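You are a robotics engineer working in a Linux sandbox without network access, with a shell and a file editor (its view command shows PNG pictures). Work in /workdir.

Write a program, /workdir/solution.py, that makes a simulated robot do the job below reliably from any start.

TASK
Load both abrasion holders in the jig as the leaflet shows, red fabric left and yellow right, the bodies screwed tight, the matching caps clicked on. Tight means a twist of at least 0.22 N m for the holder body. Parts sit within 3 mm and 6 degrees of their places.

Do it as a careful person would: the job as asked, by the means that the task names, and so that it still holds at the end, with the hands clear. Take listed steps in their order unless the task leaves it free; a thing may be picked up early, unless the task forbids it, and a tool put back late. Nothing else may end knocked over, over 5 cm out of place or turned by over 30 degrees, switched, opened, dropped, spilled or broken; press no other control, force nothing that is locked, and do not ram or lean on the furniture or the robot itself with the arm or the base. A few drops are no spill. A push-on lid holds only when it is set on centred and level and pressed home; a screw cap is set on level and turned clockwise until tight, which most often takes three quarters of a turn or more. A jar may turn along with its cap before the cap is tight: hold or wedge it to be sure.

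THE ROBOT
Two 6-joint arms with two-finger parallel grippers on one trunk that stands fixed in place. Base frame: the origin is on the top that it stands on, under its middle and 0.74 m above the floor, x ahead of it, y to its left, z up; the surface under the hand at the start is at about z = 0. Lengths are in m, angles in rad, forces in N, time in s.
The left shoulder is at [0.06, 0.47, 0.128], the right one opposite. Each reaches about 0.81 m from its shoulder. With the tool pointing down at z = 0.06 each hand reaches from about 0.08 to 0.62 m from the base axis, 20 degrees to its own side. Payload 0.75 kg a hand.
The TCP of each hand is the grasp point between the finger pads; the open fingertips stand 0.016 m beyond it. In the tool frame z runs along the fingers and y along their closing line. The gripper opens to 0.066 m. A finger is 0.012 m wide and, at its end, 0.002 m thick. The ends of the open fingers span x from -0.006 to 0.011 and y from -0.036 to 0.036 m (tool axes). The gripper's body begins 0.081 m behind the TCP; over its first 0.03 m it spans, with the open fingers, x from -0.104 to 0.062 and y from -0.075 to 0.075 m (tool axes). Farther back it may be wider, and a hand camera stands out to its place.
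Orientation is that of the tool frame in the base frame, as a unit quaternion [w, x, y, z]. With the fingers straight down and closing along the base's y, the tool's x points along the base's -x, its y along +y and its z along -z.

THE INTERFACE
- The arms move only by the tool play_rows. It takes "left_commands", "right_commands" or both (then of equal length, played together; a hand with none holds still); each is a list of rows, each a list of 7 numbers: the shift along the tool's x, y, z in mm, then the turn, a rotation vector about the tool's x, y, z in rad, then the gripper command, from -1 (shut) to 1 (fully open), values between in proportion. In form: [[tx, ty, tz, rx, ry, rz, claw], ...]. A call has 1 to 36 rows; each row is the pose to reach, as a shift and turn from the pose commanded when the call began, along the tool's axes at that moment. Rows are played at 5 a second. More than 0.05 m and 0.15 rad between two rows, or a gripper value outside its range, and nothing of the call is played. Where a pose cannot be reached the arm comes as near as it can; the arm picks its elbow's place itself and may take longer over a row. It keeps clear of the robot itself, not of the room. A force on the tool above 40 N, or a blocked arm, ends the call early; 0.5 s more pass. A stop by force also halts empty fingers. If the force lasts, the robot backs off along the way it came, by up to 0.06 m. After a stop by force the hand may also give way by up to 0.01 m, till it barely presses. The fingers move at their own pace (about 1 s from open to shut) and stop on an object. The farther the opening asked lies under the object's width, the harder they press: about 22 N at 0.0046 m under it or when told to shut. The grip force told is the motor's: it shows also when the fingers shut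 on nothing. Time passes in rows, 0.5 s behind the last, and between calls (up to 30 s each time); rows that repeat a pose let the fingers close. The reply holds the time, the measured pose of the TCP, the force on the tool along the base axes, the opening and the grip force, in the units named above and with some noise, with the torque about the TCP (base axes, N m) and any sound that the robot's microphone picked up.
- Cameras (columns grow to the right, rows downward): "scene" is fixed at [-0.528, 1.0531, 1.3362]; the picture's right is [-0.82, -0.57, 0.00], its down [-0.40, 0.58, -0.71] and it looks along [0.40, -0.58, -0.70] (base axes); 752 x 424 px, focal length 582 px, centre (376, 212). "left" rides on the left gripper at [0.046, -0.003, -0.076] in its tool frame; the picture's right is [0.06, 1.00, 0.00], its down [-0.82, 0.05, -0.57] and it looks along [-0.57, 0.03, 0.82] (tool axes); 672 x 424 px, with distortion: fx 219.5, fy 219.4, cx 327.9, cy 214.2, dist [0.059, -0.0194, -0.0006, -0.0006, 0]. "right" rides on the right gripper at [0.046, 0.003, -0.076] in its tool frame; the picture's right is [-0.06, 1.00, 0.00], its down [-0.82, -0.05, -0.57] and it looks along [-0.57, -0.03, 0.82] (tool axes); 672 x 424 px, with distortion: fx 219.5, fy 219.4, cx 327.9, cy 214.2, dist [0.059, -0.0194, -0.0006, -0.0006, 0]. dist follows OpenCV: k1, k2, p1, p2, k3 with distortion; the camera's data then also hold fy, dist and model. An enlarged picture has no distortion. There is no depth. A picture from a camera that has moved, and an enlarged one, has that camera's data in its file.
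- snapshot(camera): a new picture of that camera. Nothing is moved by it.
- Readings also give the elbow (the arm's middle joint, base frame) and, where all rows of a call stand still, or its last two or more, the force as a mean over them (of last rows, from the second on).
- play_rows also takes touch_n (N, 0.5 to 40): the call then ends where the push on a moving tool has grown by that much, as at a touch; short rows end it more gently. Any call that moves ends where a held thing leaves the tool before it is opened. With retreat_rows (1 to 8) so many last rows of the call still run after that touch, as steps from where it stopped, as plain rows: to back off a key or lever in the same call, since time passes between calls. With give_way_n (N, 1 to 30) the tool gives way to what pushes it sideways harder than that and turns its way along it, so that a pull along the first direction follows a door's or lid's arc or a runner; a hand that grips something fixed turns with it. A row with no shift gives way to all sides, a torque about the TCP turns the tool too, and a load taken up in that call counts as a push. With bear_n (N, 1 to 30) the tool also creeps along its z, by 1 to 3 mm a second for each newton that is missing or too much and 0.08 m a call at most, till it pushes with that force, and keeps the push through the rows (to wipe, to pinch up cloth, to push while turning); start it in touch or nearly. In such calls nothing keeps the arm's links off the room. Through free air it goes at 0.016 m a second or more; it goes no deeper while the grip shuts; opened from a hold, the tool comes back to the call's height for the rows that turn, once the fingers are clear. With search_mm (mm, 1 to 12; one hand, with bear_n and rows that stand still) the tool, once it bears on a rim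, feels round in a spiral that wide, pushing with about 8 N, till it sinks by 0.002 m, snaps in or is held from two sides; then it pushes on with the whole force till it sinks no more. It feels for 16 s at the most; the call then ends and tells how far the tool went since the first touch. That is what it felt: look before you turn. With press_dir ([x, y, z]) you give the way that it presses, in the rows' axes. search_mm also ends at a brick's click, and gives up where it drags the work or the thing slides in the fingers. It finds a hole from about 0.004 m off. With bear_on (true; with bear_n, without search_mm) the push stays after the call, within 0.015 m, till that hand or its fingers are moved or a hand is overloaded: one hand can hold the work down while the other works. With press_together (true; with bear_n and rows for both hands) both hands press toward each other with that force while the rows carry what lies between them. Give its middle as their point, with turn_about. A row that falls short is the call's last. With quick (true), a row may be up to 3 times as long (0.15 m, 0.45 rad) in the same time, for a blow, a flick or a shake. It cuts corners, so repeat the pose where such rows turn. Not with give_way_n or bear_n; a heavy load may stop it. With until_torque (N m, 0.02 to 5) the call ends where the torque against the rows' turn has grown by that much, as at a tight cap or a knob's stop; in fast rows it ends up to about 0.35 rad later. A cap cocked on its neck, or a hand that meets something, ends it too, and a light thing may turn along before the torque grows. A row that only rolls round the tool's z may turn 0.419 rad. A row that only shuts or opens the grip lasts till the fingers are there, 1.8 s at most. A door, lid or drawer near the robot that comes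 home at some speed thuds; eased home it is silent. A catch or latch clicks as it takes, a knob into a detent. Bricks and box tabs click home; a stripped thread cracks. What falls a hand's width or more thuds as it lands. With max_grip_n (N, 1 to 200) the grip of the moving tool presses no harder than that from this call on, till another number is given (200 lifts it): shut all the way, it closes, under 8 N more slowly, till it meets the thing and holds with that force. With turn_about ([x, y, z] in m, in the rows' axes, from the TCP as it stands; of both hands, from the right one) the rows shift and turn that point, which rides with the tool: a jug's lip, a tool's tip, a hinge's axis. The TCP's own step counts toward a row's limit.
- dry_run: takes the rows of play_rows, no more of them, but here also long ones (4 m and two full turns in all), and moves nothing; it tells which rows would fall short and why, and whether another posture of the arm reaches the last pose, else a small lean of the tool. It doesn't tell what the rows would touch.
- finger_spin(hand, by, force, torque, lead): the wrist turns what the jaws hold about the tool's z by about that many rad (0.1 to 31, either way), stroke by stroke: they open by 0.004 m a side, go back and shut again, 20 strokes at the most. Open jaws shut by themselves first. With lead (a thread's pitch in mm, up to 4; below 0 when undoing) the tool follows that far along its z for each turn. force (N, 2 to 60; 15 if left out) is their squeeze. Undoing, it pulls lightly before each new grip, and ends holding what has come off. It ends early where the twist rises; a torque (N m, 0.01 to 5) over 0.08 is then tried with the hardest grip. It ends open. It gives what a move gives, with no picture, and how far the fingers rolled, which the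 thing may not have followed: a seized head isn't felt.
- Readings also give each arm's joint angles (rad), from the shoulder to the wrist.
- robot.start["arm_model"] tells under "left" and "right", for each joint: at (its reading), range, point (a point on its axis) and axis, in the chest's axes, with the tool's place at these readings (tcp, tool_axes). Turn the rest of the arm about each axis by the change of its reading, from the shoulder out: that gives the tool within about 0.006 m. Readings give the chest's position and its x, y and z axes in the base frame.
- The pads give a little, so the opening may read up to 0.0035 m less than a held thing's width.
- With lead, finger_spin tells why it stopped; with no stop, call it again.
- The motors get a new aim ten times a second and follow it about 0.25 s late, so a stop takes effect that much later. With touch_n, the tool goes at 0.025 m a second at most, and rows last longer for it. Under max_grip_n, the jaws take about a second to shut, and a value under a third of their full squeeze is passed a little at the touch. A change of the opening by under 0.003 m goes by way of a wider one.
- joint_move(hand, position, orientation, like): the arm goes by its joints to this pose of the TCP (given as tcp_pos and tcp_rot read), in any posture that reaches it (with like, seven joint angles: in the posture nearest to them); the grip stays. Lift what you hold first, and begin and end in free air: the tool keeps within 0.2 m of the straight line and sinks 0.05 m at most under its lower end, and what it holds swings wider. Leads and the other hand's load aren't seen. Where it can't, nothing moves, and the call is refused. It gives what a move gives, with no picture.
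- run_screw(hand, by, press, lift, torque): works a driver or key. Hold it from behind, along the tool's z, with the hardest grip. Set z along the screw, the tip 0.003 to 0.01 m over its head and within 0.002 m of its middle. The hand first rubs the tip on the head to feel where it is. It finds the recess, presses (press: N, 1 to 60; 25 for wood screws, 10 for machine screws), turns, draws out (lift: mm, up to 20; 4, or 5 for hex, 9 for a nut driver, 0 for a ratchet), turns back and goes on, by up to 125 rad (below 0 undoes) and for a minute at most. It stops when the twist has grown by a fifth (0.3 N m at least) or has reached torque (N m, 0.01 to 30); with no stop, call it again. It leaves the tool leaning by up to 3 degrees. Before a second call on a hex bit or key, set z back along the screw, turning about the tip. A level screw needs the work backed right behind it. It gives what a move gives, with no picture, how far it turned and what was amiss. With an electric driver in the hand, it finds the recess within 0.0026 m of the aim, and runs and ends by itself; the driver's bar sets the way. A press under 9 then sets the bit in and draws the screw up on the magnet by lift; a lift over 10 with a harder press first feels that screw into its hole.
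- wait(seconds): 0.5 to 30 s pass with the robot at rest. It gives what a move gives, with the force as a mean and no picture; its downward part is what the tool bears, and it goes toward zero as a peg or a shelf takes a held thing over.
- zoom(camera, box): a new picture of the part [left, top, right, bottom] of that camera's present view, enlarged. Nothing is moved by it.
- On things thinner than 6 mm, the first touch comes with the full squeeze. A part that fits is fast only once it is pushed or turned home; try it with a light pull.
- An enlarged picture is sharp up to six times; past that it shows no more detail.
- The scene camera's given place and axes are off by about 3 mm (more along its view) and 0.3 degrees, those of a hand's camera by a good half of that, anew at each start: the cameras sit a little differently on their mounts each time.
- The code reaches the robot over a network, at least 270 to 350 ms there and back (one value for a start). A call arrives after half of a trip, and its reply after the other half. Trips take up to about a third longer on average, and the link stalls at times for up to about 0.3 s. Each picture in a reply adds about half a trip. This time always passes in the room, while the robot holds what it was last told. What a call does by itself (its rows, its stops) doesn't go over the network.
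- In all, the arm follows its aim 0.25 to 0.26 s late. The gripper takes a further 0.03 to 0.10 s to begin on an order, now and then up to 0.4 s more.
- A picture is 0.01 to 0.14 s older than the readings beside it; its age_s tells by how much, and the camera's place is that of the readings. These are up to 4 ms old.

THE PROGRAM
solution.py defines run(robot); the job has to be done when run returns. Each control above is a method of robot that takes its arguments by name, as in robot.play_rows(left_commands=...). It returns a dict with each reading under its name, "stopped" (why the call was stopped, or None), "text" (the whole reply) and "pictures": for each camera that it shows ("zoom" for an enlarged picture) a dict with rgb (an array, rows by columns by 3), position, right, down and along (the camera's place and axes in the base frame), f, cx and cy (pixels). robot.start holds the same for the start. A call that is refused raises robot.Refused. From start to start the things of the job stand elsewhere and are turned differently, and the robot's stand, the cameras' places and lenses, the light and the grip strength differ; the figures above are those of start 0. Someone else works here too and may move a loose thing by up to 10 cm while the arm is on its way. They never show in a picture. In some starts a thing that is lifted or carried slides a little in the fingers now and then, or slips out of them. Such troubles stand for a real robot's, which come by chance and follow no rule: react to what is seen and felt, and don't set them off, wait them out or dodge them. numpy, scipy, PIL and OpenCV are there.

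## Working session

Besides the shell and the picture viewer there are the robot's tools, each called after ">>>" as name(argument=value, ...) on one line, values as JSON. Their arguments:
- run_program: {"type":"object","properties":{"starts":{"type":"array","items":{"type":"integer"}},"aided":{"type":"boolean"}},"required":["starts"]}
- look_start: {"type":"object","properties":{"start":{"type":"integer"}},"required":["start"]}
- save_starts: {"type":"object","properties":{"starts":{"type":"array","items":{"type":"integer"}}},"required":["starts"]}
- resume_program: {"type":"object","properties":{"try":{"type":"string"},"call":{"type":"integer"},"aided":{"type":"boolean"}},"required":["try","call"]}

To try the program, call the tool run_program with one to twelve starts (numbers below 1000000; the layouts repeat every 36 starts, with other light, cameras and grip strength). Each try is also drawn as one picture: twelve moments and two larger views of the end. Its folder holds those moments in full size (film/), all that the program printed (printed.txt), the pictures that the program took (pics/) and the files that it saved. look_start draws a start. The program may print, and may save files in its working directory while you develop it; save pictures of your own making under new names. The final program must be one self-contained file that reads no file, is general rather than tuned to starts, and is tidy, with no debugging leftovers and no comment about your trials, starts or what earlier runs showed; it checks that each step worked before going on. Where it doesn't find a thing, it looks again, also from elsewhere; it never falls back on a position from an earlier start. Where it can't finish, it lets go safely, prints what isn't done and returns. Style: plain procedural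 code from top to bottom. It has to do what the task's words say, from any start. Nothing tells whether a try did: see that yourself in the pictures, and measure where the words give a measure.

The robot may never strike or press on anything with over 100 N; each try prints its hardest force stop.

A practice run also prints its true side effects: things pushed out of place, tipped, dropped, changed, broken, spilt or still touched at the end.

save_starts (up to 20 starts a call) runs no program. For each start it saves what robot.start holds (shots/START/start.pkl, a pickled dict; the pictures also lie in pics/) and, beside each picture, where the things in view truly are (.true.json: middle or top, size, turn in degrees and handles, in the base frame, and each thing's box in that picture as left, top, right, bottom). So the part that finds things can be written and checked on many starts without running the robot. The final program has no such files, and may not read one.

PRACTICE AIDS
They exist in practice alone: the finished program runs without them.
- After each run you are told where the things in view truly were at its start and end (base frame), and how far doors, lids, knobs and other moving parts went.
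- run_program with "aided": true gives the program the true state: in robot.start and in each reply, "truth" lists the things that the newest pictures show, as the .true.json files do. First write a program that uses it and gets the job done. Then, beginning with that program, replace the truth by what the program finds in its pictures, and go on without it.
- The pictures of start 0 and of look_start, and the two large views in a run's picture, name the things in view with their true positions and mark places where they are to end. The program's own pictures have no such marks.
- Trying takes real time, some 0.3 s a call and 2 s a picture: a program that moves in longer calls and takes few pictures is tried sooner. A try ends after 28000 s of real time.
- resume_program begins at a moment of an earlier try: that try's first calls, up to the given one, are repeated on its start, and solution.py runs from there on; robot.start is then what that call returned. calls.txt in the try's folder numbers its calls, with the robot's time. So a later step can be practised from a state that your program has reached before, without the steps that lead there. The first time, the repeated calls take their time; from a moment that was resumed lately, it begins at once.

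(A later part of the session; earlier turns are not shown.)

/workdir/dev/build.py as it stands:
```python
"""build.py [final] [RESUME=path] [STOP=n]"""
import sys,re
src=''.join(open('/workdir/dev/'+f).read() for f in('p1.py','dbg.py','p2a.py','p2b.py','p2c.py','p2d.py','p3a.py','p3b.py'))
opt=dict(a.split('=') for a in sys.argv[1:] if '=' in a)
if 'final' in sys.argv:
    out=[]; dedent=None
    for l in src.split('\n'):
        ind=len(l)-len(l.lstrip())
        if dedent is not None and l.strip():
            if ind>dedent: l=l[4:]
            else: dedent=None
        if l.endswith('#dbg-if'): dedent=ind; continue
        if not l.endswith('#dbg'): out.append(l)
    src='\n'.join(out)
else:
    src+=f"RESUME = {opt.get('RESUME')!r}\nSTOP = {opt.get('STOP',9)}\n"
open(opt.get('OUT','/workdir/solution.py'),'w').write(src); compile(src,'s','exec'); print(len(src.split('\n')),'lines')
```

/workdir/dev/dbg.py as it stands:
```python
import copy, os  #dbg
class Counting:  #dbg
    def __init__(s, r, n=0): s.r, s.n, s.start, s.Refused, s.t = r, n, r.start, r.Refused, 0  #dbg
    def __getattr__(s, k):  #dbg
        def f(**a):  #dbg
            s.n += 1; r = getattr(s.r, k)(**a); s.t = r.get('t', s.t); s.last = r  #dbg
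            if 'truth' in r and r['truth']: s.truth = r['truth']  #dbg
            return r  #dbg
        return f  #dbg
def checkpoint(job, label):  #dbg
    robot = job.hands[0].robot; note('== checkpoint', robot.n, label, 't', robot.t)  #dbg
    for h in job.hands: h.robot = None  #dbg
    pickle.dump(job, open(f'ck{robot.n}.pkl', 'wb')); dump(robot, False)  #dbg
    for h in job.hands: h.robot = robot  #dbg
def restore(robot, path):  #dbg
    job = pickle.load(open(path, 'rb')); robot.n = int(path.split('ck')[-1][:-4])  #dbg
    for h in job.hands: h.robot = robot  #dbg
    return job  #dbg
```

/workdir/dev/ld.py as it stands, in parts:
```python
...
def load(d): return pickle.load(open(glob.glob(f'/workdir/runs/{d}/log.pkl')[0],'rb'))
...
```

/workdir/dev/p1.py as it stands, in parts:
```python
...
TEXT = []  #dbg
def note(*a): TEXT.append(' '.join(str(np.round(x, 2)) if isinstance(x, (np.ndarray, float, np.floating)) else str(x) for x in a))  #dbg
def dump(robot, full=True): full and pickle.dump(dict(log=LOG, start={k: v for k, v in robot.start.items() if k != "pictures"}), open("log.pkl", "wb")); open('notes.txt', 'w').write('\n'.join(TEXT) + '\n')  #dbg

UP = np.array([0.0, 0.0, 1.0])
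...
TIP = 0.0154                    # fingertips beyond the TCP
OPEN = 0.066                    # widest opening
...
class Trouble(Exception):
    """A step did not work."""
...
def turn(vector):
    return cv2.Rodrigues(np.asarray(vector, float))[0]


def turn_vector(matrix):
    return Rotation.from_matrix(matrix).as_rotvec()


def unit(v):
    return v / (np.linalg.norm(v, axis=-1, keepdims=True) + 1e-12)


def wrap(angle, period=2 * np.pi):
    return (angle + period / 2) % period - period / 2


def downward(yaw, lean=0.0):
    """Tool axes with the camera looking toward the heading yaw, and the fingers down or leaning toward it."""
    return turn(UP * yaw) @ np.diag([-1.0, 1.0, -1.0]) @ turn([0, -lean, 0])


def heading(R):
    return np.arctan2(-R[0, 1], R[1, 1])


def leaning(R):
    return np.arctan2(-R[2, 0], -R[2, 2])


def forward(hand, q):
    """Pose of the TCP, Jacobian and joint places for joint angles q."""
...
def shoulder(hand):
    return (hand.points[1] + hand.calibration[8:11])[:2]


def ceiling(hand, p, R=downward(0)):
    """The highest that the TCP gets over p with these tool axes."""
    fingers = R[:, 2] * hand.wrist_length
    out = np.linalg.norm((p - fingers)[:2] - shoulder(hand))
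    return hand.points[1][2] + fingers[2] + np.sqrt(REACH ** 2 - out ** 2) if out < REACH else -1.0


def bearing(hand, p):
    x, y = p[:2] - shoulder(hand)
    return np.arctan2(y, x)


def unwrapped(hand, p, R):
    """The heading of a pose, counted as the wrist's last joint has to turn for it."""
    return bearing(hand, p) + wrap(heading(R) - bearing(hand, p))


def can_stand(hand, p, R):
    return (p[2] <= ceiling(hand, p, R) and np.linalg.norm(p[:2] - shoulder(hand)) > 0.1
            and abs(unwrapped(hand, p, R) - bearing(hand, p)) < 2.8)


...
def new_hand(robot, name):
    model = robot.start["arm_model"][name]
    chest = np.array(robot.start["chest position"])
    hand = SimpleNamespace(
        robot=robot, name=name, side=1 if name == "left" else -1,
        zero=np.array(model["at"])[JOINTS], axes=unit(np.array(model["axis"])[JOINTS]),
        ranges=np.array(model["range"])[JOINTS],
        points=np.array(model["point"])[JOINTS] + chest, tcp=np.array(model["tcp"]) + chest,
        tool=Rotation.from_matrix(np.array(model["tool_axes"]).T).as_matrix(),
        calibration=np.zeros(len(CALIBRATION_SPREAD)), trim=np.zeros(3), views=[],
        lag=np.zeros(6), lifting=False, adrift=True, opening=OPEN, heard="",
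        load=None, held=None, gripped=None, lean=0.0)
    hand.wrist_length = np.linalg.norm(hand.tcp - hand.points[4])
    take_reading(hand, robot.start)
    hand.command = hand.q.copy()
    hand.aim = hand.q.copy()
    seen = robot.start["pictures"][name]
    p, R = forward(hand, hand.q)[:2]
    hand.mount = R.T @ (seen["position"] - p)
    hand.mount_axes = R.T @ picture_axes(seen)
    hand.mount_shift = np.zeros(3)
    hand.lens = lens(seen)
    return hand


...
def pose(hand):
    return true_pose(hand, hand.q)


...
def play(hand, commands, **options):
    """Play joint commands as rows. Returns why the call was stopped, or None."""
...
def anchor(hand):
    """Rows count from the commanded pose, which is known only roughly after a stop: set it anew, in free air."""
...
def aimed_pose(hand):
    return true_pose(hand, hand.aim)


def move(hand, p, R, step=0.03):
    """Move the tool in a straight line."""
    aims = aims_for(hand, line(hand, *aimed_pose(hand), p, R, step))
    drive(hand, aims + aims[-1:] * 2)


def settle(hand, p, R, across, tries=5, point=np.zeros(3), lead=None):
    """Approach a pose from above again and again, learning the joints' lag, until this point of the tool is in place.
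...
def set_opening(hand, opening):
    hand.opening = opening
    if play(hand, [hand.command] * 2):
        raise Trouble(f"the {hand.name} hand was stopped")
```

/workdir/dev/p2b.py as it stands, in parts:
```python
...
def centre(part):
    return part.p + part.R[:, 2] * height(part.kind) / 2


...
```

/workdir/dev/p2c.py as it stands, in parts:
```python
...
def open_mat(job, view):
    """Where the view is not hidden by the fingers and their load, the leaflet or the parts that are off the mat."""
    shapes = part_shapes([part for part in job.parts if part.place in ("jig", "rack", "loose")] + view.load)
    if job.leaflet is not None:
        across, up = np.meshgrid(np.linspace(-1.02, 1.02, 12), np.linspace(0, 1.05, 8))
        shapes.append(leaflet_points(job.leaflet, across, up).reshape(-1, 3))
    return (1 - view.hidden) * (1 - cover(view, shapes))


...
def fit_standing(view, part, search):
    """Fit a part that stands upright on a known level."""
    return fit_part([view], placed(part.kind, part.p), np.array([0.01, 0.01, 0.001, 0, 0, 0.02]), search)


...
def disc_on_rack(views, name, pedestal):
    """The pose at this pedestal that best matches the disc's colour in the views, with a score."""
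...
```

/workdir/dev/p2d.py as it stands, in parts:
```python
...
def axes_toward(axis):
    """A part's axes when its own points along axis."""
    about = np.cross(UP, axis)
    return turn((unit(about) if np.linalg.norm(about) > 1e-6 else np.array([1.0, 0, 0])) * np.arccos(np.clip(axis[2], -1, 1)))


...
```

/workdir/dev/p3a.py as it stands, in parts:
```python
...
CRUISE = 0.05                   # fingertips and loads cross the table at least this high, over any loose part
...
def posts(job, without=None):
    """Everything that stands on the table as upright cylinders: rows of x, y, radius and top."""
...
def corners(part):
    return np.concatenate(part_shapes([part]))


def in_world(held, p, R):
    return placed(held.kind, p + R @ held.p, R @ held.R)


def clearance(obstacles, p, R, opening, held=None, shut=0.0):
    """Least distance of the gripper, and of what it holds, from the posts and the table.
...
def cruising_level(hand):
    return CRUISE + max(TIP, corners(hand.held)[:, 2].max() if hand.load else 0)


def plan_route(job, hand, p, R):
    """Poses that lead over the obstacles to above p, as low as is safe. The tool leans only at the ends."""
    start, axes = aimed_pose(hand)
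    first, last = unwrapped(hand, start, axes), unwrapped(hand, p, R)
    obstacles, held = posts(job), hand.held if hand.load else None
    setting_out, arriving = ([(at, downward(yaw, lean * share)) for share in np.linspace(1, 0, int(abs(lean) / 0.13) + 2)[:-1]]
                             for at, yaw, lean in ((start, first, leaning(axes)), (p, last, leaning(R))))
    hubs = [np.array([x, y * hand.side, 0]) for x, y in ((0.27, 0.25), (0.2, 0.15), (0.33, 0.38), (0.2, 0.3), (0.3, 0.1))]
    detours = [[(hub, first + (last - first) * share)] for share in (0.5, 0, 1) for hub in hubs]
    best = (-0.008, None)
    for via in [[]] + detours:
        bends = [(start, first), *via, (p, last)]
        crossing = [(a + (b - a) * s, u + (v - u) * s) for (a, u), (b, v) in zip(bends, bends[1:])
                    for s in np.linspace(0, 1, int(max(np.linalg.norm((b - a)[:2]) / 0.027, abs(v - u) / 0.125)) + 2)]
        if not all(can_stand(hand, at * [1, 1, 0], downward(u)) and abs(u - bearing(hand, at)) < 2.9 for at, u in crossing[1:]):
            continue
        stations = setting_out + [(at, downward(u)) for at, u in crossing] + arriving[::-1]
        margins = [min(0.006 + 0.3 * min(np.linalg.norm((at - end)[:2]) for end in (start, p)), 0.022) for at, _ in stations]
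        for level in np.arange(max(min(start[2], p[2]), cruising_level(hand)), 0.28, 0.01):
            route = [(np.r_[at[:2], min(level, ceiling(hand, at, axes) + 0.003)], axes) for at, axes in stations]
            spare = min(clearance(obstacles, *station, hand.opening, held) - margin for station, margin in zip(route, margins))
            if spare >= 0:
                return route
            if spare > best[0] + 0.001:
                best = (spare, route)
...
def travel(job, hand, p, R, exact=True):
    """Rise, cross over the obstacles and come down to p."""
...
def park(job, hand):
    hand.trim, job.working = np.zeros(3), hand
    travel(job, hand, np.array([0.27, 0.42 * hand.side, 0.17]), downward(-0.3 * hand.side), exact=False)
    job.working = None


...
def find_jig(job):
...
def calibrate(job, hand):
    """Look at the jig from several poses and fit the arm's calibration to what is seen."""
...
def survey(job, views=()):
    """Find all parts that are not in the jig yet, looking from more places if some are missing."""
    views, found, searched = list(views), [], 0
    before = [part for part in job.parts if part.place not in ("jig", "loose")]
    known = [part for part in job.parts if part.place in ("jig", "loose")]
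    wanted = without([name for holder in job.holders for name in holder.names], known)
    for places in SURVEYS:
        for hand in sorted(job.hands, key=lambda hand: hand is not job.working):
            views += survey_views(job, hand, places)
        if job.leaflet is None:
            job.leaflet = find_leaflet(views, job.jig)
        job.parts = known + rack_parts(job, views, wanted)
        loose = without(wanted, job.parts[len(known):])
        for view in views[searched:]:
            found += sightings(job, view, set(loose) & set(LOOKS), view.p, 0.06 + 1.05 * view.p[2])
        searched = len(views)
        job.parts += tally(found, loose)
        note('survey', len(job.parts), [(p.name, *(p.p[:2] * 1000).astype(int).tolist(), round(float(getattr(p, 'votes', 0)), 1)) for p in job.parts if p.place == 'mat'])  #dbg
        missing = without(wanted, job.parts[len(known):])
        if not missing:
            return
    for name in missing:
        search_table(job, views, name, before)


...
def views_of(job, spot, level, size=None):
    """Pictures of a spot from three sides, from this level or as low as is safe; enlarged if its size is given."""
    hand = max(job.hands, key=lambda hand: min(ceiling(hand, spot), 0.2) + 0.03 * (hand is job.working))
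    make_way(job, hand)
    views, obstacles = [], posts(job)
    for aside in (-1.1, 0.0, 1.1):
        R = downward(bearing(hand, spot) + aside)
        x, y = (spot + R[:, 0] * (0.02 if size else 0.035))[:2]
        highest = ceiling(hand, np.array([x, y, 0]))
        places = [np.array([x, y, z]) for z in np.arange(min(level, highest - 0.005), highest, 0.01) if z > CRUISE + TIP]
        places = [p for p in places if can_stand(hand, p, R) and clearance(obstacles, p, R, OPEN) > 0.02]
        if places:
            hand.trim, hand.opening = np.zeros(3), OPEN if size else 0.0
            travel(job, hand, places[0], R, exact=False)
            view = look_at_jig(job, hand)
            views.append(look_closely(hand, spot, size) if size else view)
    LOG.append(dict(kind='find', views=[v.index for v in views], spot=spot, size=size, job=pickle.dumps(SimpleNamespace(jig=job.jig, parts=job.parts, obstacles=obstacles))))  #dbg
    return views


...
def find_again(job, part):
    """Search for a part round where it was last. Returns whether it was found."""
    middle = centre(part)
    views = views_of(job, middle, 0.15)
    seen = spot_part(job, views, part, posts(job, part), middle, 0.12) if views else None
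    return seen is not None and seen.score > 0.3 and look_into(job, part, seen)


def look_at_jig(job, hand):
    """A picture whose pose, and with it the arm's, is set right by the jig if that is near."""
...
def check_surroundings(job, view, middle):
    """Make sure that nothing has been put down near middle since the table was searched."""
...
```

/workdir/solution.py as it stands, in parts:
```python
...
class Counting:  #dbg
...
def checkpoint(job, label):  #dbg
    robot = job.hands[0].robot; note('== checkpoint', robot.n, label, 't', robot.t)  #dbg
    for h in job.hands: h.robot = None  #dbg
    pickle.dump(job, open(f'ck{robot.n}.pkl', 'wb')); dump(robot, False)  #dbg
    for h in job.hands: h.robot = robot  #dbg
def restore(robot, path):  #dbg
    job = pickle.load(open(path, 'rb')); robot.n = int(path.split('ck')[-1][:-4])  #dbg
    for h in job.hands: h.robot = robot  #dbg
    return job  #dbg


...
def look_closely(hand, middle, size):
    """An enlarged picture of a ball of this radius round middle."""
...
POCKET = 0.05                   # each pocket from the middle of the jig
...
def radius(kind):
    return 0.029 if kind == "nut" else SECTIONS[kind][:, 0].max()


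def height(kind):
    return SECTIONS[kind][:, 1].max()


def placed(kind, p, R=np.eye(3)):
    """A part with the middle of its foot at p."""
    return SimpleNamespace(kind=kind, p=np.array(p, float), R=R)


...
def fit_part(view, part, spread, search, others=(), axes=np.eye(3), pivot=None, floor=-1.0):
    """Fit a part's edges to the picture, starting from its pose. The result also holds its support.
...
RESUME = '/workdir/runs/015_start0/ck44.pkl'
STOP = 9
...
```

```bash
cd /workdir/dev; cat > p3b.py <<'EOF'


# ---------------------------------------------------------------- gripping and setting down

# How each kind is held: fingertips above its foot, width there, opening to go round it, place along the tool's x.
GRIPS = {kind: SimpleNamespace(tips=tips, width=width, opening=opening, x=x) for kind, (tips, width, opening, x) in {
    "nut": (0.0095, 0.0436, 0.06, 0.004),
    "fabric": (-0.0012, 0.038, 0.054, 0.0045),
    "foam": (-0.0004, 0.038, 0.054, 0.0045),
    "insert": (0.0095, 0.012, 0.028, 0.004),
    "body": (0.005, 0.052, 0.066, 0.001),
    "spindle": (0.068, 0.01, 0.026, 0.003),
    "weight": (0.006, 0.052, 0.066, 0.003),
    "cap": (0.003, 0.018, 0.034, 0.004),
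}.items()}
DISCS = ("fabric", "foam")
UPPER = ("spindle", "weight", "cap")        # these go in high enough for the tool to lean as it likes
HEADINGS = np.arange(-18, 18) * np.pi / 18


def tilt(part):
    return np.arccos(np.clip(part.R[2, 2], -1, 1))


def top(part):
    return corners(part)[:, 2].max()


def in_tool(part, p, R):
    return placed(part.kind, (part.p - p) @ R, R.T @ part.R)


def load_pose(hand):
    return in_world(hand.held, *pose(hand))


def upright_lean(held):
    """The tool's lean at which a held part stands upright."""
    return np.arctan2(-held.R[0, 2], -held.R[2, 2])


def grip_pose(part, yaw, lean):
    grip, R, axis = GRIPS[part.kind], downward(yaw, lean), part.R[:, 2]
    askew = upright_lean(in_tool(part, part.p, R))
    if abs(askew) < 0.21:
        return part.p + axis * grip.tips - R @ [grip.x, 0, TIP], R
    if tilt(part) < 0.2:
        return part.p + axis * (grip.tips + 0.002 * abs(askew)) - R @ [grip.x + 0.004 * np.sign(askew), 0, TIP], R
    along = 0 if part.kind in DISCS else max(0.62 * height(part.kind), grip.tips + 0.004)
    return part.p + axis * along - R @ [grip.x, 0, TIP - 0.0045], R


def grip_poses(part, leans):
    """The poses of the tool in which it can take a part. A tilted one is taken across its tilt."""
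    if tilt(part) < 0.2:
        return [grip_pose(part, yaw, lean) for yaw in HEADINGS for lean in leans]
    toward = np.arctan2(part.R[1, 2], part.R[0, 2])
    lean = 0 if part.kind in DISCS or tilt(part) > 0.75 else tilt(part)
    return [grip_pose(part, toward, -lean), grip_pose(part, toward + np.pi, lean)]


def hover_level(part):
    """The height from which the open hand looks at a part."""
    return max(top(part) + 0.012, CRUISE) + TIP


def best_pose(hand, poses, level, obstacles, kind, preferred, shunned=()):
    """Of these poses, each approached from level, the one with most room and near the preferred heading; or None."""
    plans = []
    for p, R in poses:
        if can_stand(hand, np.r_[p[:2], level], R):
            room, yaw = clearance(obstacles, p, R, GRIPS[kind].opening, None, GRIPS[kind].width), unwrapped(hand, p, R)
            merit = (min(room, 0.012) - 0.002 * abs(yaw - preferred) - 0.006 * abs(leaning(R))
                     - 0.005 * sum(abs(wrap(yaw - other)) < 0.5 for other in shunned))
            plans.append(SimpleNamespace(hand=hand, p=p, R=R, yaw=yaw, room=room, merit=merit))
    return max(plans, key=lambda plan: plan.merit, default=None)


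def plan_grip(hand, part, obstacles, leans=(0,), shunned=()):
    preferred = np.arctan2(part.R[1, 2], part.R[0, 2]) if tilt(part) > 0.75 else bearing(hand, part.p)
    return best_pose(hand, grip_poses(part, leans), hover_level(part), obstacles, part.kind, preferred, shunned)


def choose_grip(job, part, takers):
    """The best grip of either hand, rather a taker's; the tool leans only where it has to."""
    for leans in ((0,), (0, 0.3, 0.55, -0.35)):
        plans = [plan_grip(hand, part, posts(job, part), leans, job.failed_headings) for hand in job.hands]
        plans = [plan for plan in plans if plan and plan.room > -0.005]
        if any(plan.room > 0.003 for plan in plans):
            break
    if not plans or tilt(part) > 2.1:
        raise Trouble(f"the {part.name} cannot be gripped as it lies")
    bonus = 0.02 if part.kind == "spindle" else 0.008
    return max(plans, key=lambda plan: plan.merit + bonus * any(plan.hand is hand for hand in takers)
               + 0.01 * min(ceiling(plan.hand, plan.p, plan.R), 0.2))


def locate(job, view, part):
    """Find where exactly a part is, from close above it. Returns how far that is from where it was thought to be."""
    if part.place == "loose":
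        others = [other for other in job.parts if other.place == "jig"]
        seen = fit_part([view], part, np.array([0.003, 0.003, 0.0007, 0.03, 0.03, 0.03]), 0.003, others)
    elif part.place == "mat":
        seen = fit_standing(view, part, 0.009)
    elif part.kind == "spindle":
        seen = fit_part([view], part, np.array([0.001, 0.001, 0, 0.02, 0.02, 0]), 0.003, floor=0.03)
    else:
        seen = disc_on_rack([view], part.name, part.pedestal)
        play_in_tilt = 0.06 if tilt(seen) > 0.2 else 0
        seen = fit_part([view], seen, np.array([0.004, 0.004, 0.0005 + play_in_tilt / 60, play_in_tilt, play_in_tilt, 0]), 0.003)
    note('   seen', view.index, part.name, seen.support, (seen.p - part.p) * 1000, seen.R[:, 2])  #dbg
    if seen.support < 0.45:
        part.place = "lost" if part.place == "loose" else part.place
        raise Trouble(f"the {part.name} is not where it was")
    shift = np.linalg.norm(seen.p - part.p) + 0.03 * np.linalg.norm(seen.R[:, 2] - part.R[:, 2])
    part.p, part.R = seen.p, seen.R
    return shift


def check_grip(hand, kind):
    if not -0.0038 < hand.width - GRIPS[kind].width < 0.0015:
        raise Trouble(f"the {hand.name} hand does not hold the {kind}")


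def pick(job, part, takers):
    """Look at a part from above, grip it and lift it. Returns the hand that holds it."""
    for _ in range(3):
        plan = choose_grip(job, part, takers)
        hand = plan.hand
        note('pick', hand.name, part.name, part.p * 1000, 'yaw', plan.yaw, leaning(plan.R), 'room', plan.room * 1000, 't', hand.robot.t)  #dbg
        hand.trim, hand.opening = np.zeros(3), GRIPS[part.kind].opening
        job.failed_headings.append(plan.yaw)
        travel(job, hand, np.r_[plan.p[:2], hover_level(part)], plan.R)
        job.failed_headings.pop()
        view = look_at_jig(job, hand)
        if locate(job, view, part) < 0.007:
            break
    if job.wary:
        check_surroundings(job, view, part.p)
    goal, R = max(grip_poses(part, [leaning(plan.R)]), key=lambda option: np.trace(option[1].T @ plan.R))
    near = goal + UP * (0.028 if part.kind == "spindle" and tilt(part) < 0.2 else 0.006)
    on_mat = part.kind in DISCS and part.place == "mat"
    part.place = "lost"
    job.failed_headings.append(plan.yaw)
    if near[2] < top(part) + TIP + 0.007:
        settle(hand, np.r_[goal[:2], top(part) + TIP + 0.008], R, 0.002, 3)
    settle(hand, near, R, 0.0012, 4)
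    move(hand, goal - UP * 0.0015 * on_mat, R, 0.008)
    note('   lower', (pose(hand)[0] - goal) * 1000)  #dbg
    if pose(hand)[0][2] > goal[2] + 0.003:
        raise Trouble(f"the fingers do not get round the {part.name}")
    set_opening(hand, 0.0)
    note('   gripped', part.name, hand.width * 1000, hand.reply[hand.name + '_grip_force'], (pose(hand)[0] - goal) * 1000)  #dbg
    check_grip(hand, part.kind)
    held = in_tool(part, *pose(hand))
    held.p[1], held.R = 0, turn(np.cross(held.R[:, 2], unit(held.R[:, 2] * [1, 0, 1]))) @ held.R
    hand.load, hand.held, hand.gripped, part.place = part, held, held, "hand"
    move(hand, goal + UP * (0.032 if part.kind == "spindle" else 0.025), R, 0.008)
    check_grip(hand, part.kind)
    job.failed_headings = []
    return hand


def fit_slid(view, expected, options):
    """Fit a held part that may have slid or turned between the pads."""
    axes, pivot = options["axes"], options["pivot"]
    sinking = 0.0006 if expected.kind in DISCS else 0.005
    starts = [placed(expected.kind, pivot + R @ (expected.p - pivot) + axes[:, 0] * shift, R @ expected.R)
              for R in (turn(axes[:, 2] * angle) for angle in (0, -0.15, 0.15, -0.3, 0.3)) for shift in (0, -0.007, 0.007)]
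    fits = [fit_part([view], start, np.array([0.008, sinking, 0.0006, 0.01, 0.01, 0.08]), 0.008, **options) for start in starts]
    best = max(fits, key=lambda fit: fit.support)
    ray = unit(centre(best) - view.p)
    fits = [fit_part([view], placed(best.kind, best.p + ray * depth, best.R), np.array([0.001, 0.0008, 0.0005, 0.01, 0.01, 0.04]),
                     0.001, **options) for depth in ((0,) if best.kind in DISCS else (0, -0.003, 0.003))]
    return max(fits, key=lambda fit: fit.support)


def measure_load(hand):
    """Find how the part sits in the fingers. Returns whether it shows there."""
    kind = hand.held.kind
    check_grip(hand, kind)
    view = look_closely(hand, centre(load_pose(hand)), np.hypot(radius(kind), height(kind) / 3))
    p, R = pose(hand)
    expected, options = in_world(hand.gripped, p, R), dict(axes=R[:, [0, 2, 1]], pivot=p + R[:, 2] * TIP)
    seen = fit_part([view], expected, np.array([0.0015, 0.0006, 0.0006, 0.01, 0.01, 0.015]), 0.003, **options)
    note('   held', view.index, kind, seen.support, seen.x * 1000)  #dbg
    if seen.support < 0.68:
        slid = fit_slid(view, expected, options)
        note('   slid?', slid.support, (centre(slid) - centre(expected)) @ R * 1000, upright_lean(in_tool(slid, p, R)) - upright_lean(hand.gripped))  #dbg
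        if slid.support > seen.support + 0.08:
            seen, hand.gripped = slid, in_tool(slid, p, R)
    if seen.support > 0.35:
        hand.held = in_tool(seen, p, R)
    return seen.support > 0.35


def let_go(hand, place):
    """Open the fingers and rise clear of the part."""
    part, at = hand.load, load_pose(hand)
    part.p, part.R, part.place, hand.load = at.p, at.R, place, None
    set_opening(hand, GRIPS[part.kind].opening)
    rise(hand, hover_level(part) + 0.004)


def rise(hand, level):
    p, R = aimed_pose(hand)
    move(hand, np.r_[p[:2], max(min(level, ceiling(hand, p, R) + 0.01), p[2])], R, 0.012)


def stays_lying(held):
    return held.kind in UPPER and abs(upright_lean(held)) > 1.0


def resting_pose(held, spot, yaw):
    """The tool's pose that puts a held part on the mat, as upright as it can be got. Discs fall flat by themselves."""
    R = downward(yaw, 0 if held.kind in DISCS or stays_lying(held) else np.clip(upright_lean(held), -0.35, 0.8))
    lowest = (np.r_[corners(held), [[-0.0015, 0, TIP], [0.0105, 0, TIP]]] @ R[2]).min()
    return np.r_[(spot - R @ centre(held))[:2], -lowest], R


def plan_stopover(job, giver, takers, obstacles):
    """A free spot on the mat where the giver can put its part and a taker can grip it again among these obstacles."""
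    held, now, best = giver.held, posts(job), None
    headings = [0.0 if upright_lean(held) > 0 else np.pi] if stays_lying(held) else HEADINGS
    spots = [np.array([x, y, 0.0]) for x in np.arange(0.08, 0.36, 0.0125) for y in np.arange(-0.3, 0.301, 0.0125)]
    size = max(radius(held.kind), height(held.kind) / 2)
    gaps = [(np.linalg.norm(obstacles[:, :2] - spot[:2], axis=1) - obstacles[:, 2]).min() - size for spot in spots]
    for taker in takers:
        usable = [(min(gap, 0.035) - 0.03 * np.linalg.norm(spot - job.jig), spot) for gap, spot in zip(gaps, spots)
                  if gap > 0.006 and min(ceiling(giver, spot), ceiling(taker, spot)) > CRUISE + 0.035]
        for _, spot in sorted(usable, key=lambda entry: -entry[0])[:120:3]:
            poses = [resting_pose(held, spot, yaw) for yaw in headings]
            there = in_world(held, *poses[0]) if stays_lying(held) else placed(held.kind, spot)
            give = best_pose(giver, poses, cruising_level(giver), now, held.kind, bearing(giver, spot))
            take = plan_grip(taker, there, obstacles)
            if give and take and (best is None or min(give.merit, take.merit) > best.merit + 0.001):
                best = SimpleNamespace(spot=spot, yaw=give.yaw, merit=min(give.merit, take.merit),
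                                       room=min(give.room, take.room))
            if best and best.merit > 0.009:
                return best
    if best is None or best.room < -0.002:
        raise Trouble(f"there is no free spot for the {giver.load.name}")
    return best


def set_down(job, hand, takers, obstacles):
    """Put the held part on the mat where one of the takers gets at it."""
    part, stopover = hand.load, plan_stopover(job, hand, takers, obstacles)
    note('set down', hand.name, part.name, stopover.spot * 1000, 'yaw', stopover.yaw, 'room', stopover.room * 1000, 't', hand.robot.t)  #dbg
    p, R = resting_pose(hand.held, stopover.spot, stopover.yaw)
    travel(job, hand, np.r_[p[:2], cruising_level(hand)], R)
    view = look_at_jig(job, hand)
    if job.wary:
        check_surroundings(job, view, stopover.spot)
    shows = abs(hand.width - GRIPS[part.kind].width) < 0.0038 and measure_load(hand)
    p, R = resting_pose(hand.held, stopover.spot, stopover.yaw)
    settle(hand, p + UP * 0.008, R, 0.002, 3)
    move(hand, p - UP * 0.0025, R, 0.006)
    note('   down', (pose(hand)[0] - p) * 1000)  #dbg
    stands = shows and part.kind != "spindle" and tilt(load_pose(hand)) < (0.9 if part.kind in DISCS else 0.2)
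    let_go(hand, "mat" if stands else "lost")
    if stands:
        part.p[2], part.R = 0.0, np.eye(3)


# ---------------------------------------------------------------- building a holder

# Height of each kind's foot when it is set in, and of the rim or tip that it has to pass on the way there.
SEATS = {"nut": (0.008, 0.0123), "fabric": (0.0105, 0.022), "foam": (0.0125, 0.022), "insert": (0.0162, 0.022),
         "body": (0.021, 0.0345), "spindle": (0.038, 0.0575), "weight": (0.092, 0.13), "cap": (0.12, 0.13)}
BODY_TIGHT = 0.0165             # the body's foot when it is screwed home
TIGHT = 0.4                     # N m read when the body's twist is well above what is asked


def tool_for(held, foot, yaw):
    """The tool's pose that stands a held part upright with its foot there, and a nut with its flats as the pocket's."""
    lean = upright_lean(held) if abs(upright_lean(held)) > 0.02 else 0
    if held.kind == "nut":
        axes = downward(yaw, lean) @ held.R
        yaw -= wrap(np.arctan2(axes[1, 0], axes[0, 0]), np.pi / 3)
    R = downward(yaw, lean)
    return foot - R @ held.p, R


def is_fit_to_set_in(held):
    return -0.6 < upright_lean(held) < 1.8 if held.kind in UPPER else abs(upright_lean(held)) < 0.15


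def plan_seating(job, hand, holder, held, aside=0.0):
    """How this hand best sets a part, held like that, into the holder; None if it cannot."""
    seat, entry = SEATS[held.kind]
    foot = np.r_[holder.axis, entry if held.kind in DISCS else seat]
    obstacles = posts(job)
    obstacles = obstacles[(np.linalg.norm(obstacles[:, :2] - holder.axis, axis=1) > 0.015) & (obstacles[:, 3] > 0.02)]
    poses = [tool_for(held, foot, yaw) for yaw in (HEADINGS if upright_lean(held) < 0.6 else [bearing(hand, foot)])]
    plan = best_pose(hand, poses, poses[0][0][2] - foot[2] + entry + 0.016, obstacles, held.kind, -0.8 * holder.side + aside)
    return plan if plan and plan.room > 0 and is_fit_to_set_in(held) else None


def usual_hold(kind, lying=False):
    part = placed(kind, np.zeros(3), axes_toward([1, 0, 0] if lying else UP))
    return in_tool(part, *grip_pose(part, 0, 0))


def fetch(job, holder, part):
    """Get the part into a hand that can set it in, by way of the mat if need be. Returns that hand and its heading."""
    for _ in range(4):
        if part.place == "lost" and not find_again(job, part):
            raise Trouble(f"the {part.name} is lost")
        hold = usual_hold(part.kind, part.kind in UPPER and tilt(part) > 1.0)
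        takers = [hand for hand in job.hands if plan_seating(job, hand, holder, hold)]
        if not takers:
            raise Trouble(f"no hand gets the {part.name} into the jig")
        hand = pick(job, part, takers)
        plan = plan_seating(job, hand, holder, hand.held)
        if plan:
            return hand, plan.yaw
        set_down(job, hand, takers, posts(job))
    raise Trouble(f"the {part.name} does not get to a hand that can set it in")


def line_up(job, hand, foot, yaw):
    """Bring the held part to rest with its foot there, checked in pictures. Returns the tool's heading."""
    for attempt in range(4):
        look_at_jig(job, hand)
        if not measure_load(hand) or not is_fit_to_set_in(hand.held):
            raise Trouble(f"the {hand.load.name} does not sit in the fingers as it should")
        p, R = tool_for(hand.held, foot, yaw)
        yaw, miss = heading(R), np.linalg.norm((load_pose(hand).p - foot)[:2])
        if attempt and miss < 0.0007 + 0.0003 * attempt and np.linalg.norm(turn_vector(pose(hand)[1] @ R.T)) < 0.035:
            break
        settle(hand, p, R, 0.0007, 4, point=hand.held.p)
    note('   lined up', attempt, (load_pose(hand).p - foot) * 1000)  #dbg
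    return yaw


def press_to(hand, foot, yaw):
    """Lower the held part gently until its foot is there. Returns whether it got there."""
    for beyond in (0.0025, 0.005):
        move(hand, *tool_for(hand.held, foot - UP * beyond, yaw), 0.006)
        note('   pressed', (load_pose(hand).p - foot) * 1000, np.array(hand.reply[hand.name + '_force']), hand.heard)  #dbg
        if load_pose(hand).p[2] < foot[2] + 0.002:
            return True
    return False


def feel_for_hole(hand):
    """Let the held part, which bears on a rim, feel round for its hole."""
    down = -forward(hand, hand.command)[1][2]
    play(hand, [hand.command] * 3, bear_n=7, search_mm=4, press_dir=down.tolist())
    hand.aim, hand.command, hand.lifting, hand.adrift = hand.q.copy(), hand.q - hand.lag, False, True


def lower_in(hand, axis, yaw):
    """Lower the lined-up part to its seat; a disc only to the nut's collar. Returns whether it got there."""
    kind = hand.held.kind
    seat, entry = SEATS[kind]
    if kind in DISCS:
        move(hand, *tool_for(hand.held, np.r_[axis, entry + max(TIP - hand.held.p[2], 0)], yaw), 0.006)
        note('   over the nut', (load_pose(hand).p - np.r_[axis, entry]) * 1000)  #dbg
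        return True
    if kind == "body":
        settle(hand, *tool_for(hand.held, np.r_[axis, seat + 0.005], yaw), 0.0007, 4, point=hand.held.p)
    first = seat if entry - seat < 0.008 or kind == "body" else entry - 0.005
    if not press_to(hand, np.r_[axis, first], yaw):
        feel_for_hole(hand)
        axis = load_pose(hand).p[:2]
    elif first == seat:
        return True
    if not press_to(hand, np.r_[axis, seat], yaw) and "snap" not in hand.heard:
        return False
    for beyond in (0.004, 0.006, 0.008, 0.011) if kind == "cap" else ():
        if "snap" not in hand.heard:
            move(hand, *tool_for(hand.held, np.r_[axis, seat - beyond], yaw), 0.006)
            note('   pressed on', beyond * 1000, (load_pose(hand).p[2] - seat) * 1000, np.array(hand.reply[hand.name + '_force']), hand.heard)  #dbg
    return True


def set_in(job, hand, holder, yaw):
    """Set the held part into its holder and let go of it once it is seated."""
    entry = SEATS[hand.held.kind][1]
    note('set in', hand.name, hand.load.name, holder.side, 'yaw', yaw, upright_lean(hand.held), 't', hand.robot.t)  #dbg
    travel(job, hand, *tool_for(hand.held, np.r_[holder.axis, entry + 0.016], yaw))
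    for _ in range(3):
        yaw = line_up(job, hand, np.r_[holder.axis, entry + 0.004], yaw)
        if lower_in(hand, holder.axis, yaw):
            check_grip(hand, hand.held.kind)
            return let_go(hand, "unchecked")
        move(hand, *tool_for(hand.held, np.r_[load_pose(hand).p[:2], entry + 0.016], yaw), 0.008)
        anchor(hand)
    raise Trouble(f"the {hand.load.name} does not go in")


def hover_over(job, holder, part, aside=0.0):
    """Bring an empty hand over a part in the holder, looking from the usual side or aside from it. Returns the hand."""
    plans = [plan_seating(job, hand, holder, usual_hold(part.kind), aside) for hand in job.hands]
    plan = max(filter(None, plans), key=lambda plan: plan.merit + 0.01 * (plan.hand is job.working), default=None)
    if plan is None:
        raise Trouble("the jig is out of reach")
    plan.hand.opening = OPEN
    travel(job, plan.hand, np.r_[plan.p[:2], min(hover_level(part) + 0.004, ceiling(plan.hand, plan.p))], plan.R)
    look_at_jig(job, plan.hand)
    return plan.hand


def press_on(hand, path, depth=0.0035):
    """Lead the closed fingertips through these points, bearing on what is there. Returns how far above the last they stay."""
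    R = downward(heading(aimed_pose(hand)[1]))
    path = [point - R @ [0.0045, 0, TIP] for point in path]
    set_opening(hand, 0.0)
    settle(hand, path[0] + UP * 0.008, R, 0.002, 3)
    for p in path:
        move(hand, p - UP * depth, R, 0.005)
    above = pose(hand)[0][2] - path[-1][2]
    rise(hand, max(path[0][2] + 0.016, CRUISE + TIP))
    note('   felt', above * 1000, hand.heard)  #dbg
    return above


def roll(hand, by, step, **options):
    """Turn the tool clockwise, as seen from above, by its last joint alone. Returns why it was stopped, or None."""
    change, count = np.r_[np.zeros(5), -by * hand.side], int(np.ceil(abs(by) / step)) or 1
    hand.aim = hand.aim + change
    commands = [hand.command + change * (i + 1) / count for i in range(count)]
    return play(hand, commands + commands[-1:], **options)


def screw_down(hand, holder):
    """Screw the body down, stroke by stroke. Returns whether it got tight."""
    grip, twists = np.r_[holder.axis, 0.025 + TIP], [0.0]
    hand.opening, first_roll = OPEN, hand.side * hand.aim[5]
    move(hand, grip + UP * 0.03, downward(heading(aimed_pose(hand)[1])), 0.012)
    turned = 0.0  #dbg
    for _ in range(9):
        roll(hand, hand.side * hand.aim[5] - 2.5, 0.14)
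        R = downward(heading(aimed_pose(hand)[1]))
        settle(hand, grip, R, 0.0008, 4)
        set_opening(hand, 0.0)
        check_grip(hand, "body")
        move(hand, grip - UP * 0.002, R)
        begun, steps = hand.q[5], []  #dbg
        twists.append(0.0)
        if roll(hand, 4.8, 0.14, until_torque=0.15):
            steps.append(hand.torque)  #dbg
            for _ in range(14):
                if twists[-1] < TIGHT:
                    roll(hand, 0.02, 0.02)
                    twists[-1] = max(twists[-1], hand.torque)
                    steps.append(hand.torque)  #dbg
        turned += abs(begun - hand.q[5]); note('   stroke', turned, hand.torque, np.array(steps), (pose(hand)[0] - grip) * 1000)  #dbg
        set_opening(hand, OPEN)
        # A weak grip slips before the full twist; then two strokes in a row have to come near it.
        tight = twists[-1] >= TIGHT or min(twists[-2:]) > 0.75 * TIGHT
        if tight:
            break
    rise(hand, 0.075 + TIP)
    roll(hand, hand.side * hand.aim[5] - first_roll, 0.14)
    anchor(hand)
    return tight


def secure(hand, holder, part):
    """Press a disc down, screw a body tight or click a cap on. Returns whether the part feels right."""
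    kind = part.kind
    level = (BODY_TIGHT if kind == "body" else SEATS[kind][0]) + height(kind)
    if kind in DISCS:
        lying = part.p + part.R[:, 2] * height(kind)
        drawn = [lying, np.r_[holder.axis, lying[2]]] if lying[2] > level + 0.003 else []
        return abs(press_on(hand, drawn + [np.r_[holder.axis, level]])) < 0.002
    if kind == "body":
        if not screw_down(hand, holder):
            return False
        look_at_jig(job_of(hand), hand) if False else None  #dbg
        return abs(press_on(hand, [np.r_[holder.axis, level] + aimed_pose(hand)[1][:, 0] * [0.006, 0.006, 0]])) < 0.0025
    if kind == "cap" and "snap" not in hand.heard:
        press_on(hand, [np.r_[holder.axis, level]], 0.012)
    return kind != "cap" or "snap" in hand.heard


def shows_in_place(job, hand, holder, part):
    """Check in a picture that the part sits in its place, and learn where exactly the next one has to go."""
    if hand.opening < 0.02:
        set_opening(hand, OPEN)
    view = look_at_jig(job, hand)
    expected = placed(part.kind, np.r_[holder.axis, BODY_TIGHT if part.kind == "body" else SEATS[part.kind][0]])
    spread = np.array([0.001, 0.001, 0, 0, 0, 0.02])
    seen = fit_part([view], expected, spread, 0.002, holder.parts, floor=0.0123)
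    note('   inspect', view.index, part.name, seen.support, seen.x * 1000)  #dbg
    note('   truth', [(t['name'], ((t['centre'][:2] - job.jig[:2]) * 1000).round(1).tolist(), t['foot_top_z'], t['tilt']) for t in getattr(hand.robot, 'truth', []) if np.hypot(*(np.array(t['centre'][:2]) - holder.axis)) < 0.035 and abs(t['foot_top_z'][0] - expected.p[2]) < 0.012 and part.name.split()[-1] in t['name']])  #dbg
    if seen.support < 0.45 or np.linalg.norm(seen.p - expected.p) > 0.002:
        return False
    part.p, part.R = seen.p, seen.R
    if part.kind in ("nut", "body"):
        holder.axis = seen.p[:2]
    if part.kind in ("spindle", "weight"):
        spindle = part if part.kind == "spindle" else holder.parts[-1]
        view = look_closely(hand, spindle.p + UP * 0.085, 0.015)
        others = [other for other in (*holder.parts, part) if other is not spindle]
        seen = fit_part([view], spindle, np.array([0.002, 0.002, 0, 0, 0, 0]), 0.003, others, floor=0.11)
        note('   spindle top', view.index, seen.support, seen.x * 1000)  #dbg
        if seen.support > 0.4:
            holder.axis = seen.p[:2]
    return True


def is_at_seat(job, holder, part):
    """Whether a part that was searched for lies in its place; a disc may also lie where it can be drawn in."""
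    off, above = np.linalg.norm(part.p[:2] - holder.axis), part.p[2] - SEATS[part.kind][0]
    if part.kind in DISCS and job.wary:
        return off < 0.014 and above < 0.015 and tilt(part) < 0.5
    return off < 0.002 and above < 0.0025 and tilt(part) < 0.1


def install(job, holder, name):
    """Put the next part into the holder and make sure that it is in."""
    candidates = [part for part in job.parts if part.name == name and part.place != "jig"]
    if not candidates:
        raise Trouble(f"no {name} was found")
    part = max(candidates, key=lambda part: (part.place in ("unchecked", "loose"), part.p[1] * holder.side))
    if part.place == "unchecked" or part.place == "loose" and is_at_seat(job, holder, part):
        part.place = "unchecked"
        hand = hover_over(job, holder, part)
    else:
        hand, yaw = fetch(job, holder, part)
        set_in(job, hand, holder, yaw)
        part.p, part.R = np.r_[holder.axis, SEATS[part.kind][0]], np.eye(3)
        if abs(leaning(pose(hand)[1])) > 0.2:
            hand = hover_over(job, holder, part)
    if not (secure(hand, holder, part) and (shows_in_place(job, hand, holder, part) or any(
            shows_in_place(job, hover_over(job, holder, part, aside), holder, part) for aside in (1.0, -1.0)))):
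        part.place = "lost"
        raise Trouble(f"the {name} does not sit as it should")
    part.place = "jig"
    holder.parts.append(part)
    for hand in job.hands:
        hand.heard = ""


def clear_the_jig(job):
    """Move aside any weight or cap that the gripper would not get at once the spindles stand in the holders."""
    towers = [[*holder.axis, r, up] for holder in job.holders for r, up in ((0.011, 0.136), (0.028, 0.116))]
    for part in [part for part in job.parts if part.place == "mat"]:
        later = np.r_[posts(job, part), towers]
        plans = [plan_grip(hand, part, later) for hand in job.hands]
        if any(plans) and all(plan.room < 0.002 for plan in filter(None, plans)):
            set_down(job, pick(job, part, job.hands), job.hands, later)


# ---------------------------------------------------------------- the job

def make_safe(job):
    """After a mishap: put what is still held on the mat, or open the fingers and rise."""
    hand, job.wary = job.working, False
    if hand is None:
        return
    hand.opening = 0.0 if hand.load else hand.opening
    set_opening(hand, hand.opening)
    if hand.load and hand.width > 0.5 * GRIPS[hand.load.kind].width:
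        return set_down(job, hand, [hand], posts(job))
    if hand.load:
        at = load_pose(hand)
        hand.load.p, hand.load.R, hand.load.place, hand.load = at.p * [1, 1, 0], at.R, "lost", None
    if hand.width > 0.002:
        set_opening(hand, min(max(hand.opening, hand.width + 0.012), OPEN))
    rise(hand, pose(hand)[0][2] + 0.04)


def persist(job, step, *arguments):
    """Do a step; if it goes wrong, find out how things lie now and try again."""
    for attempt in range(7):
        try:
            if attempt:
                make_safe(job)
                lost = [part for part in job.parts if part.place == "lost"]
                if not lost or not all(find_again(job, part) for part in lost):
                    survey(job)
            job.wary = attempt < 3
            return step(job, *arguments)
        except (Trouble, job.hands[0].robot.Refused) as trouble:
            note('!! trouble', trouble)  #dbg
            failure = trouble
    raise failure


def new_job(robot):
    job = SimpleNamespace(hands=[new_hand(robot, name) for name in ("left", "right")], jig=None, leaflet=None,
                          parts=[], holders=[], working=None, wary=True, failed_headings=[])
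    for side, colour in ((1, "red"), (-1, "yellow")):
        names = ["nut", colour + " fabric", "foam", "insert", "body", "spindle", "weight", colour + " cap"]
        job.holders.append(SimpleNamespace(side=side, colour=colour, names=names, parts=[], axis=None))
    return job


def get_ready(job):
    for hand in job.hands:
        anchor(hand)
        move(hand, np.array([0.27, 0.42 * hand.side, 0.2]), downward(0), 0.04)
    find_jig(job)
    for holder in job.holders:
        holder.axis = job.jig[:2] + [0, POCKET * holder.side]
    views = []
    for hand in sorted(job.hands, key=lambda hand: hand is not job.working):
        views += calibrate(job, hand)
    survey(job, views)


def finish(job):
    """Leave nothing in the fingers and take the hands away from the work."""
    hand = job.working
    try:
        if hand is not None and len(job.holders[-1].parts) < len(job.holders[-1].names):
            make_safe(job)
        if hand is not None:
            park(job, hand)
    except (Trouble, hand.robot.Refused) as trouble:
        print("The hand could not be taken away:", trouble)


def run(robot):
    robot = Counting(robot)  #dbg
    job = new_job(robot)
    if RESUME: job = restore(robot, RESUME)  #dbg
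    try:
        if not RESUME:  #dbg-if
            get_ready(job)
        for step, name in enumerate(job.holders[0].names):
            if step > STOP: break  #dbg
            if name == "spindle":
                persist(job, clear_the_jig)
            for holder in job.holders:
                if len(holder.parts) > step: continue  #dbg
                checkpoint(job, holder.names[step])  #dbg
                persist(job, install, holder, holder.names[step])
    except (Trouble, robot.Refused) as trouble:
        print("Stopped:", trouble)
    except Exception: dump(robot); raise  #dbg
    finish(job)
    for holder in job.holders:
        missing = holder.names[len(holder.parts):]
        if missing:
            print(f"Not done in the {holder.colour} holder:", ", ".join(missing))
    print('t', robot.t, [len(h.parts) for h in job.holders], [t[11:75] for t in TEXT if t.startswith('!!')][:6]); dump(robot)  #dbg
EOF
python - <<'EOF'
import re
p='/workdir/dev/p3b.py'; s=open(p).read()
s=s.replace("        look_at_jig(job_of(hand), hand) if False else None  #dbg\n","")
open(p,'w').write(s)
p='/workdir/dev/p1.py'; s=open(p).read()
s=s.replace("gripped=None, lean=0.0)","gripped=None)")
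open(p,'w').write(s)
p='/workdir/dev/p3a.py'; s=open(p).read()
old=s[s.index("    setting_out, arriving = ("):s.index("    hubs = [")]
s=s.replace(old,"    setting_out, arriving = straightening(hand, start, axes), straightening(hand, p, R)\n")
s=s.replace("bends = [(start, first), *via, (p, last)]","bends = [(setting_out[-1][0], first), *via, (arriving[-1][0], last)]")
s=s.replace("stations = setting_out + [(at, downward(u)) for at, u in crossing] + arriving[::-1]","stations = setting_out[:-1] + [(at, downward(u)) for at, u in crossing] + arriving[-2::-1]")
s=s.replace("def plan_route(job, hand, p, R):",'''def straightening(hand, p, R):
    """Poses from a leaning one to that with the fingers down, while the wrist stays over its place."""
    steps = [downward(heading(R), leaning(R) * share) for share in np.linspace(1, 0, int(abs(leaning(R)) / 0.12) + 2)]
    return [(p + hand.wrist_length * (axes[:, 2] - R[:, 2]) * [1, 1, 0], axes) for axes in steps]


def plan_route(job, hand, p, R):''')
old=s[s.index("        x, y = (spot + R[:, 0] * (0.02 if size"):s.index("        if places:\n")]
new='''        places = (np.r_[(spot + R[:, 0] * back)[:2], z] for back in np.arange(0.02 if size else 0.035, 0.25, 0.015)
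                  for z in level + np.array([0, -1, 1, -2, 2, -3, 3, 4, 5]) * 0.015 if z > CRUISE + TIP + 0.01)
        p = next((p for p in places if can_stand(hand, p + UP * 0.005, R) and clearance(obstacles, p, R, OPEN) > 0.02), None)
'''
s=s.replace(old,new).replace("        if places:\n","        if p is not None:\n").replace("travel(job, hand, places[0], R, exact=False)","travel(job, hand, p, R, exact=False)")
s=s.replace('not in ("jig", "loose")]\n    known = [part for part in job.parts if part.place in ("jig", "loose")]','not in ("jig", "unchecked", "loose")]\n    known = [part for part in job.parts if part.place in ("jig", "unchecked", "loose")]')
s=s.replace("hand = max(job.hands, key=lambda hand: min(ceiling(hand, spot), 0.2) + 0.03 * (hand is job.working))","hand = min(job.hands, key=lambda hand: max(np.linalg.norm(spot[:2] - shoulder(hand)), 0.48) - 0.02 * (hand is job.working))")
open(p,'w').write(s)
p='/workdir/dev/p2c.py'; s=open(p).read()
s=s.replace('if part.place in ("jig", "rack", "loose")]','if part.place not in ("mat", "hand", "lost")]')
open(p,'w').write(s)
EOF
grep -n "^import\|walrus" /dev/null; python build.py; python -m pyflakes ../solution.py 2>&1 | head
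```

```text
2127 lines
python3.13: No module named pyflakes
```

```bash
cd /workdir/dev; python - <<'EOF'
p='/workdir/dev/p3b.py'; s=open(p).read()
s=s.replace('''def check_grip(hand, kind):
    if not -0.0038 < hand.width - GRIPS[kind].width < 0.0015:
''','''def holds(hand, kind):
    return -0.0038 < hand.width - GRIPS[kind].width < 0.0015


def check_grip(hand, kind):
    if not holds(hand, kind):
''')
s=s.replace("shows = abs(hand.width - GRIPS[part.kind].width) < 0.0038 and measure_load(hand)","shows = holds(hand, part.kind) and measure_load(hand)")
s=s.replace("def plan_seating(job, hand, holder, held, aside=0.0):","def plan_seating(hand, holder, held, obstacles, aside=0.0):")
s=s.replace("    obstacles = posts(job)\n    obstacles = obstacles[(np","    obstacles = obstacles[(np")
s=s.replace("plan_seating(job, hand, holder, hold)","plan_seating(hand, holder, hold, posts(job, part))")
s=s.replace("plan_seating(job, hand, holder, hand.held)","plan_seating(hand, holder, hand.held, posts(job))")
s=s.replace("plan_seating(job, hand, holder, usual_hold(part.kind), aside)","plan_seating(hand, holder, usual_hold(part.kind), posts(job, part), aside)")
open(p,'w').write(s)
EOF
cat > undefined.py <<'EOF'
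import ast,sys,builtins,symtable
src=open(sys.argv[1]).read(); top=symtable.symtable(src,'s','exec'); G={s.get_name() for s in top.get_symbols() if s.is_assigned() or s.is_imported() or s.is_namespace()}|set(dir(builtins)); used=set()
def walk(t):
    for s in t.get_symbols():
        if s.is_global() and s.is_referenced():
            used.add(s.get_name())
            if s.get_name() not in G: print('undefined',s.get_name(),'in',t.get_name())
        if t.get_type()=='function' and s.is_local() and not s.is_referenced() and not s.get_name().startswith(('_','.')) and not any(s.get_name() in c.get_frees() for c in t.get_children() if c.get_type()=='function'): print('unused local',s.get_name(),'in',t.get_name())
    for c in t.get_children(): walk(c)
walk(top); print('unused',sorted(G-set(dir(builtins))-used-{s.get_name() for s in top.get_symbols() if s.is_referenced()}))
EOF
python build.py final OUT=/tmp/f.py; python undefined.py /tmp/f.py; python build.py; python undefined.py ../solution.py | grep undefined
```

```text
2047 lines
unused local p0 in rows_for
unused local R0 in rows_for
unused local claw in rows_for
unused local steps in robust_fit
unused local tcp in recalibrate
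unused local rays in is_hidden
unused local angle in part_edges
unused local at in shifts
unused local angles in part_shapes
unused local r in part_shapes
unused local angles in disc_on_rack
unused local job in rough_poses
unused local others in rough_poses
unused local zs in rough_poses
unused local hand in posts
unused local hand in straightening
unused local p in straightening
unused local hubs in plan_route
unused local level in plan_route
undefined part in top
unused local leans in grip_poses
unused local leans in choose_grip
unused local pivot in fit_slid
unused local sinking in fit_slid
unused local ray in fit_slid
unused local size in plan_stopover
unused local hold in fetch
unused local holder in hover_over
unused local aside in hover_over
unused local robot in new_job
unused ['run']
2130 lines
undefined part in top
```

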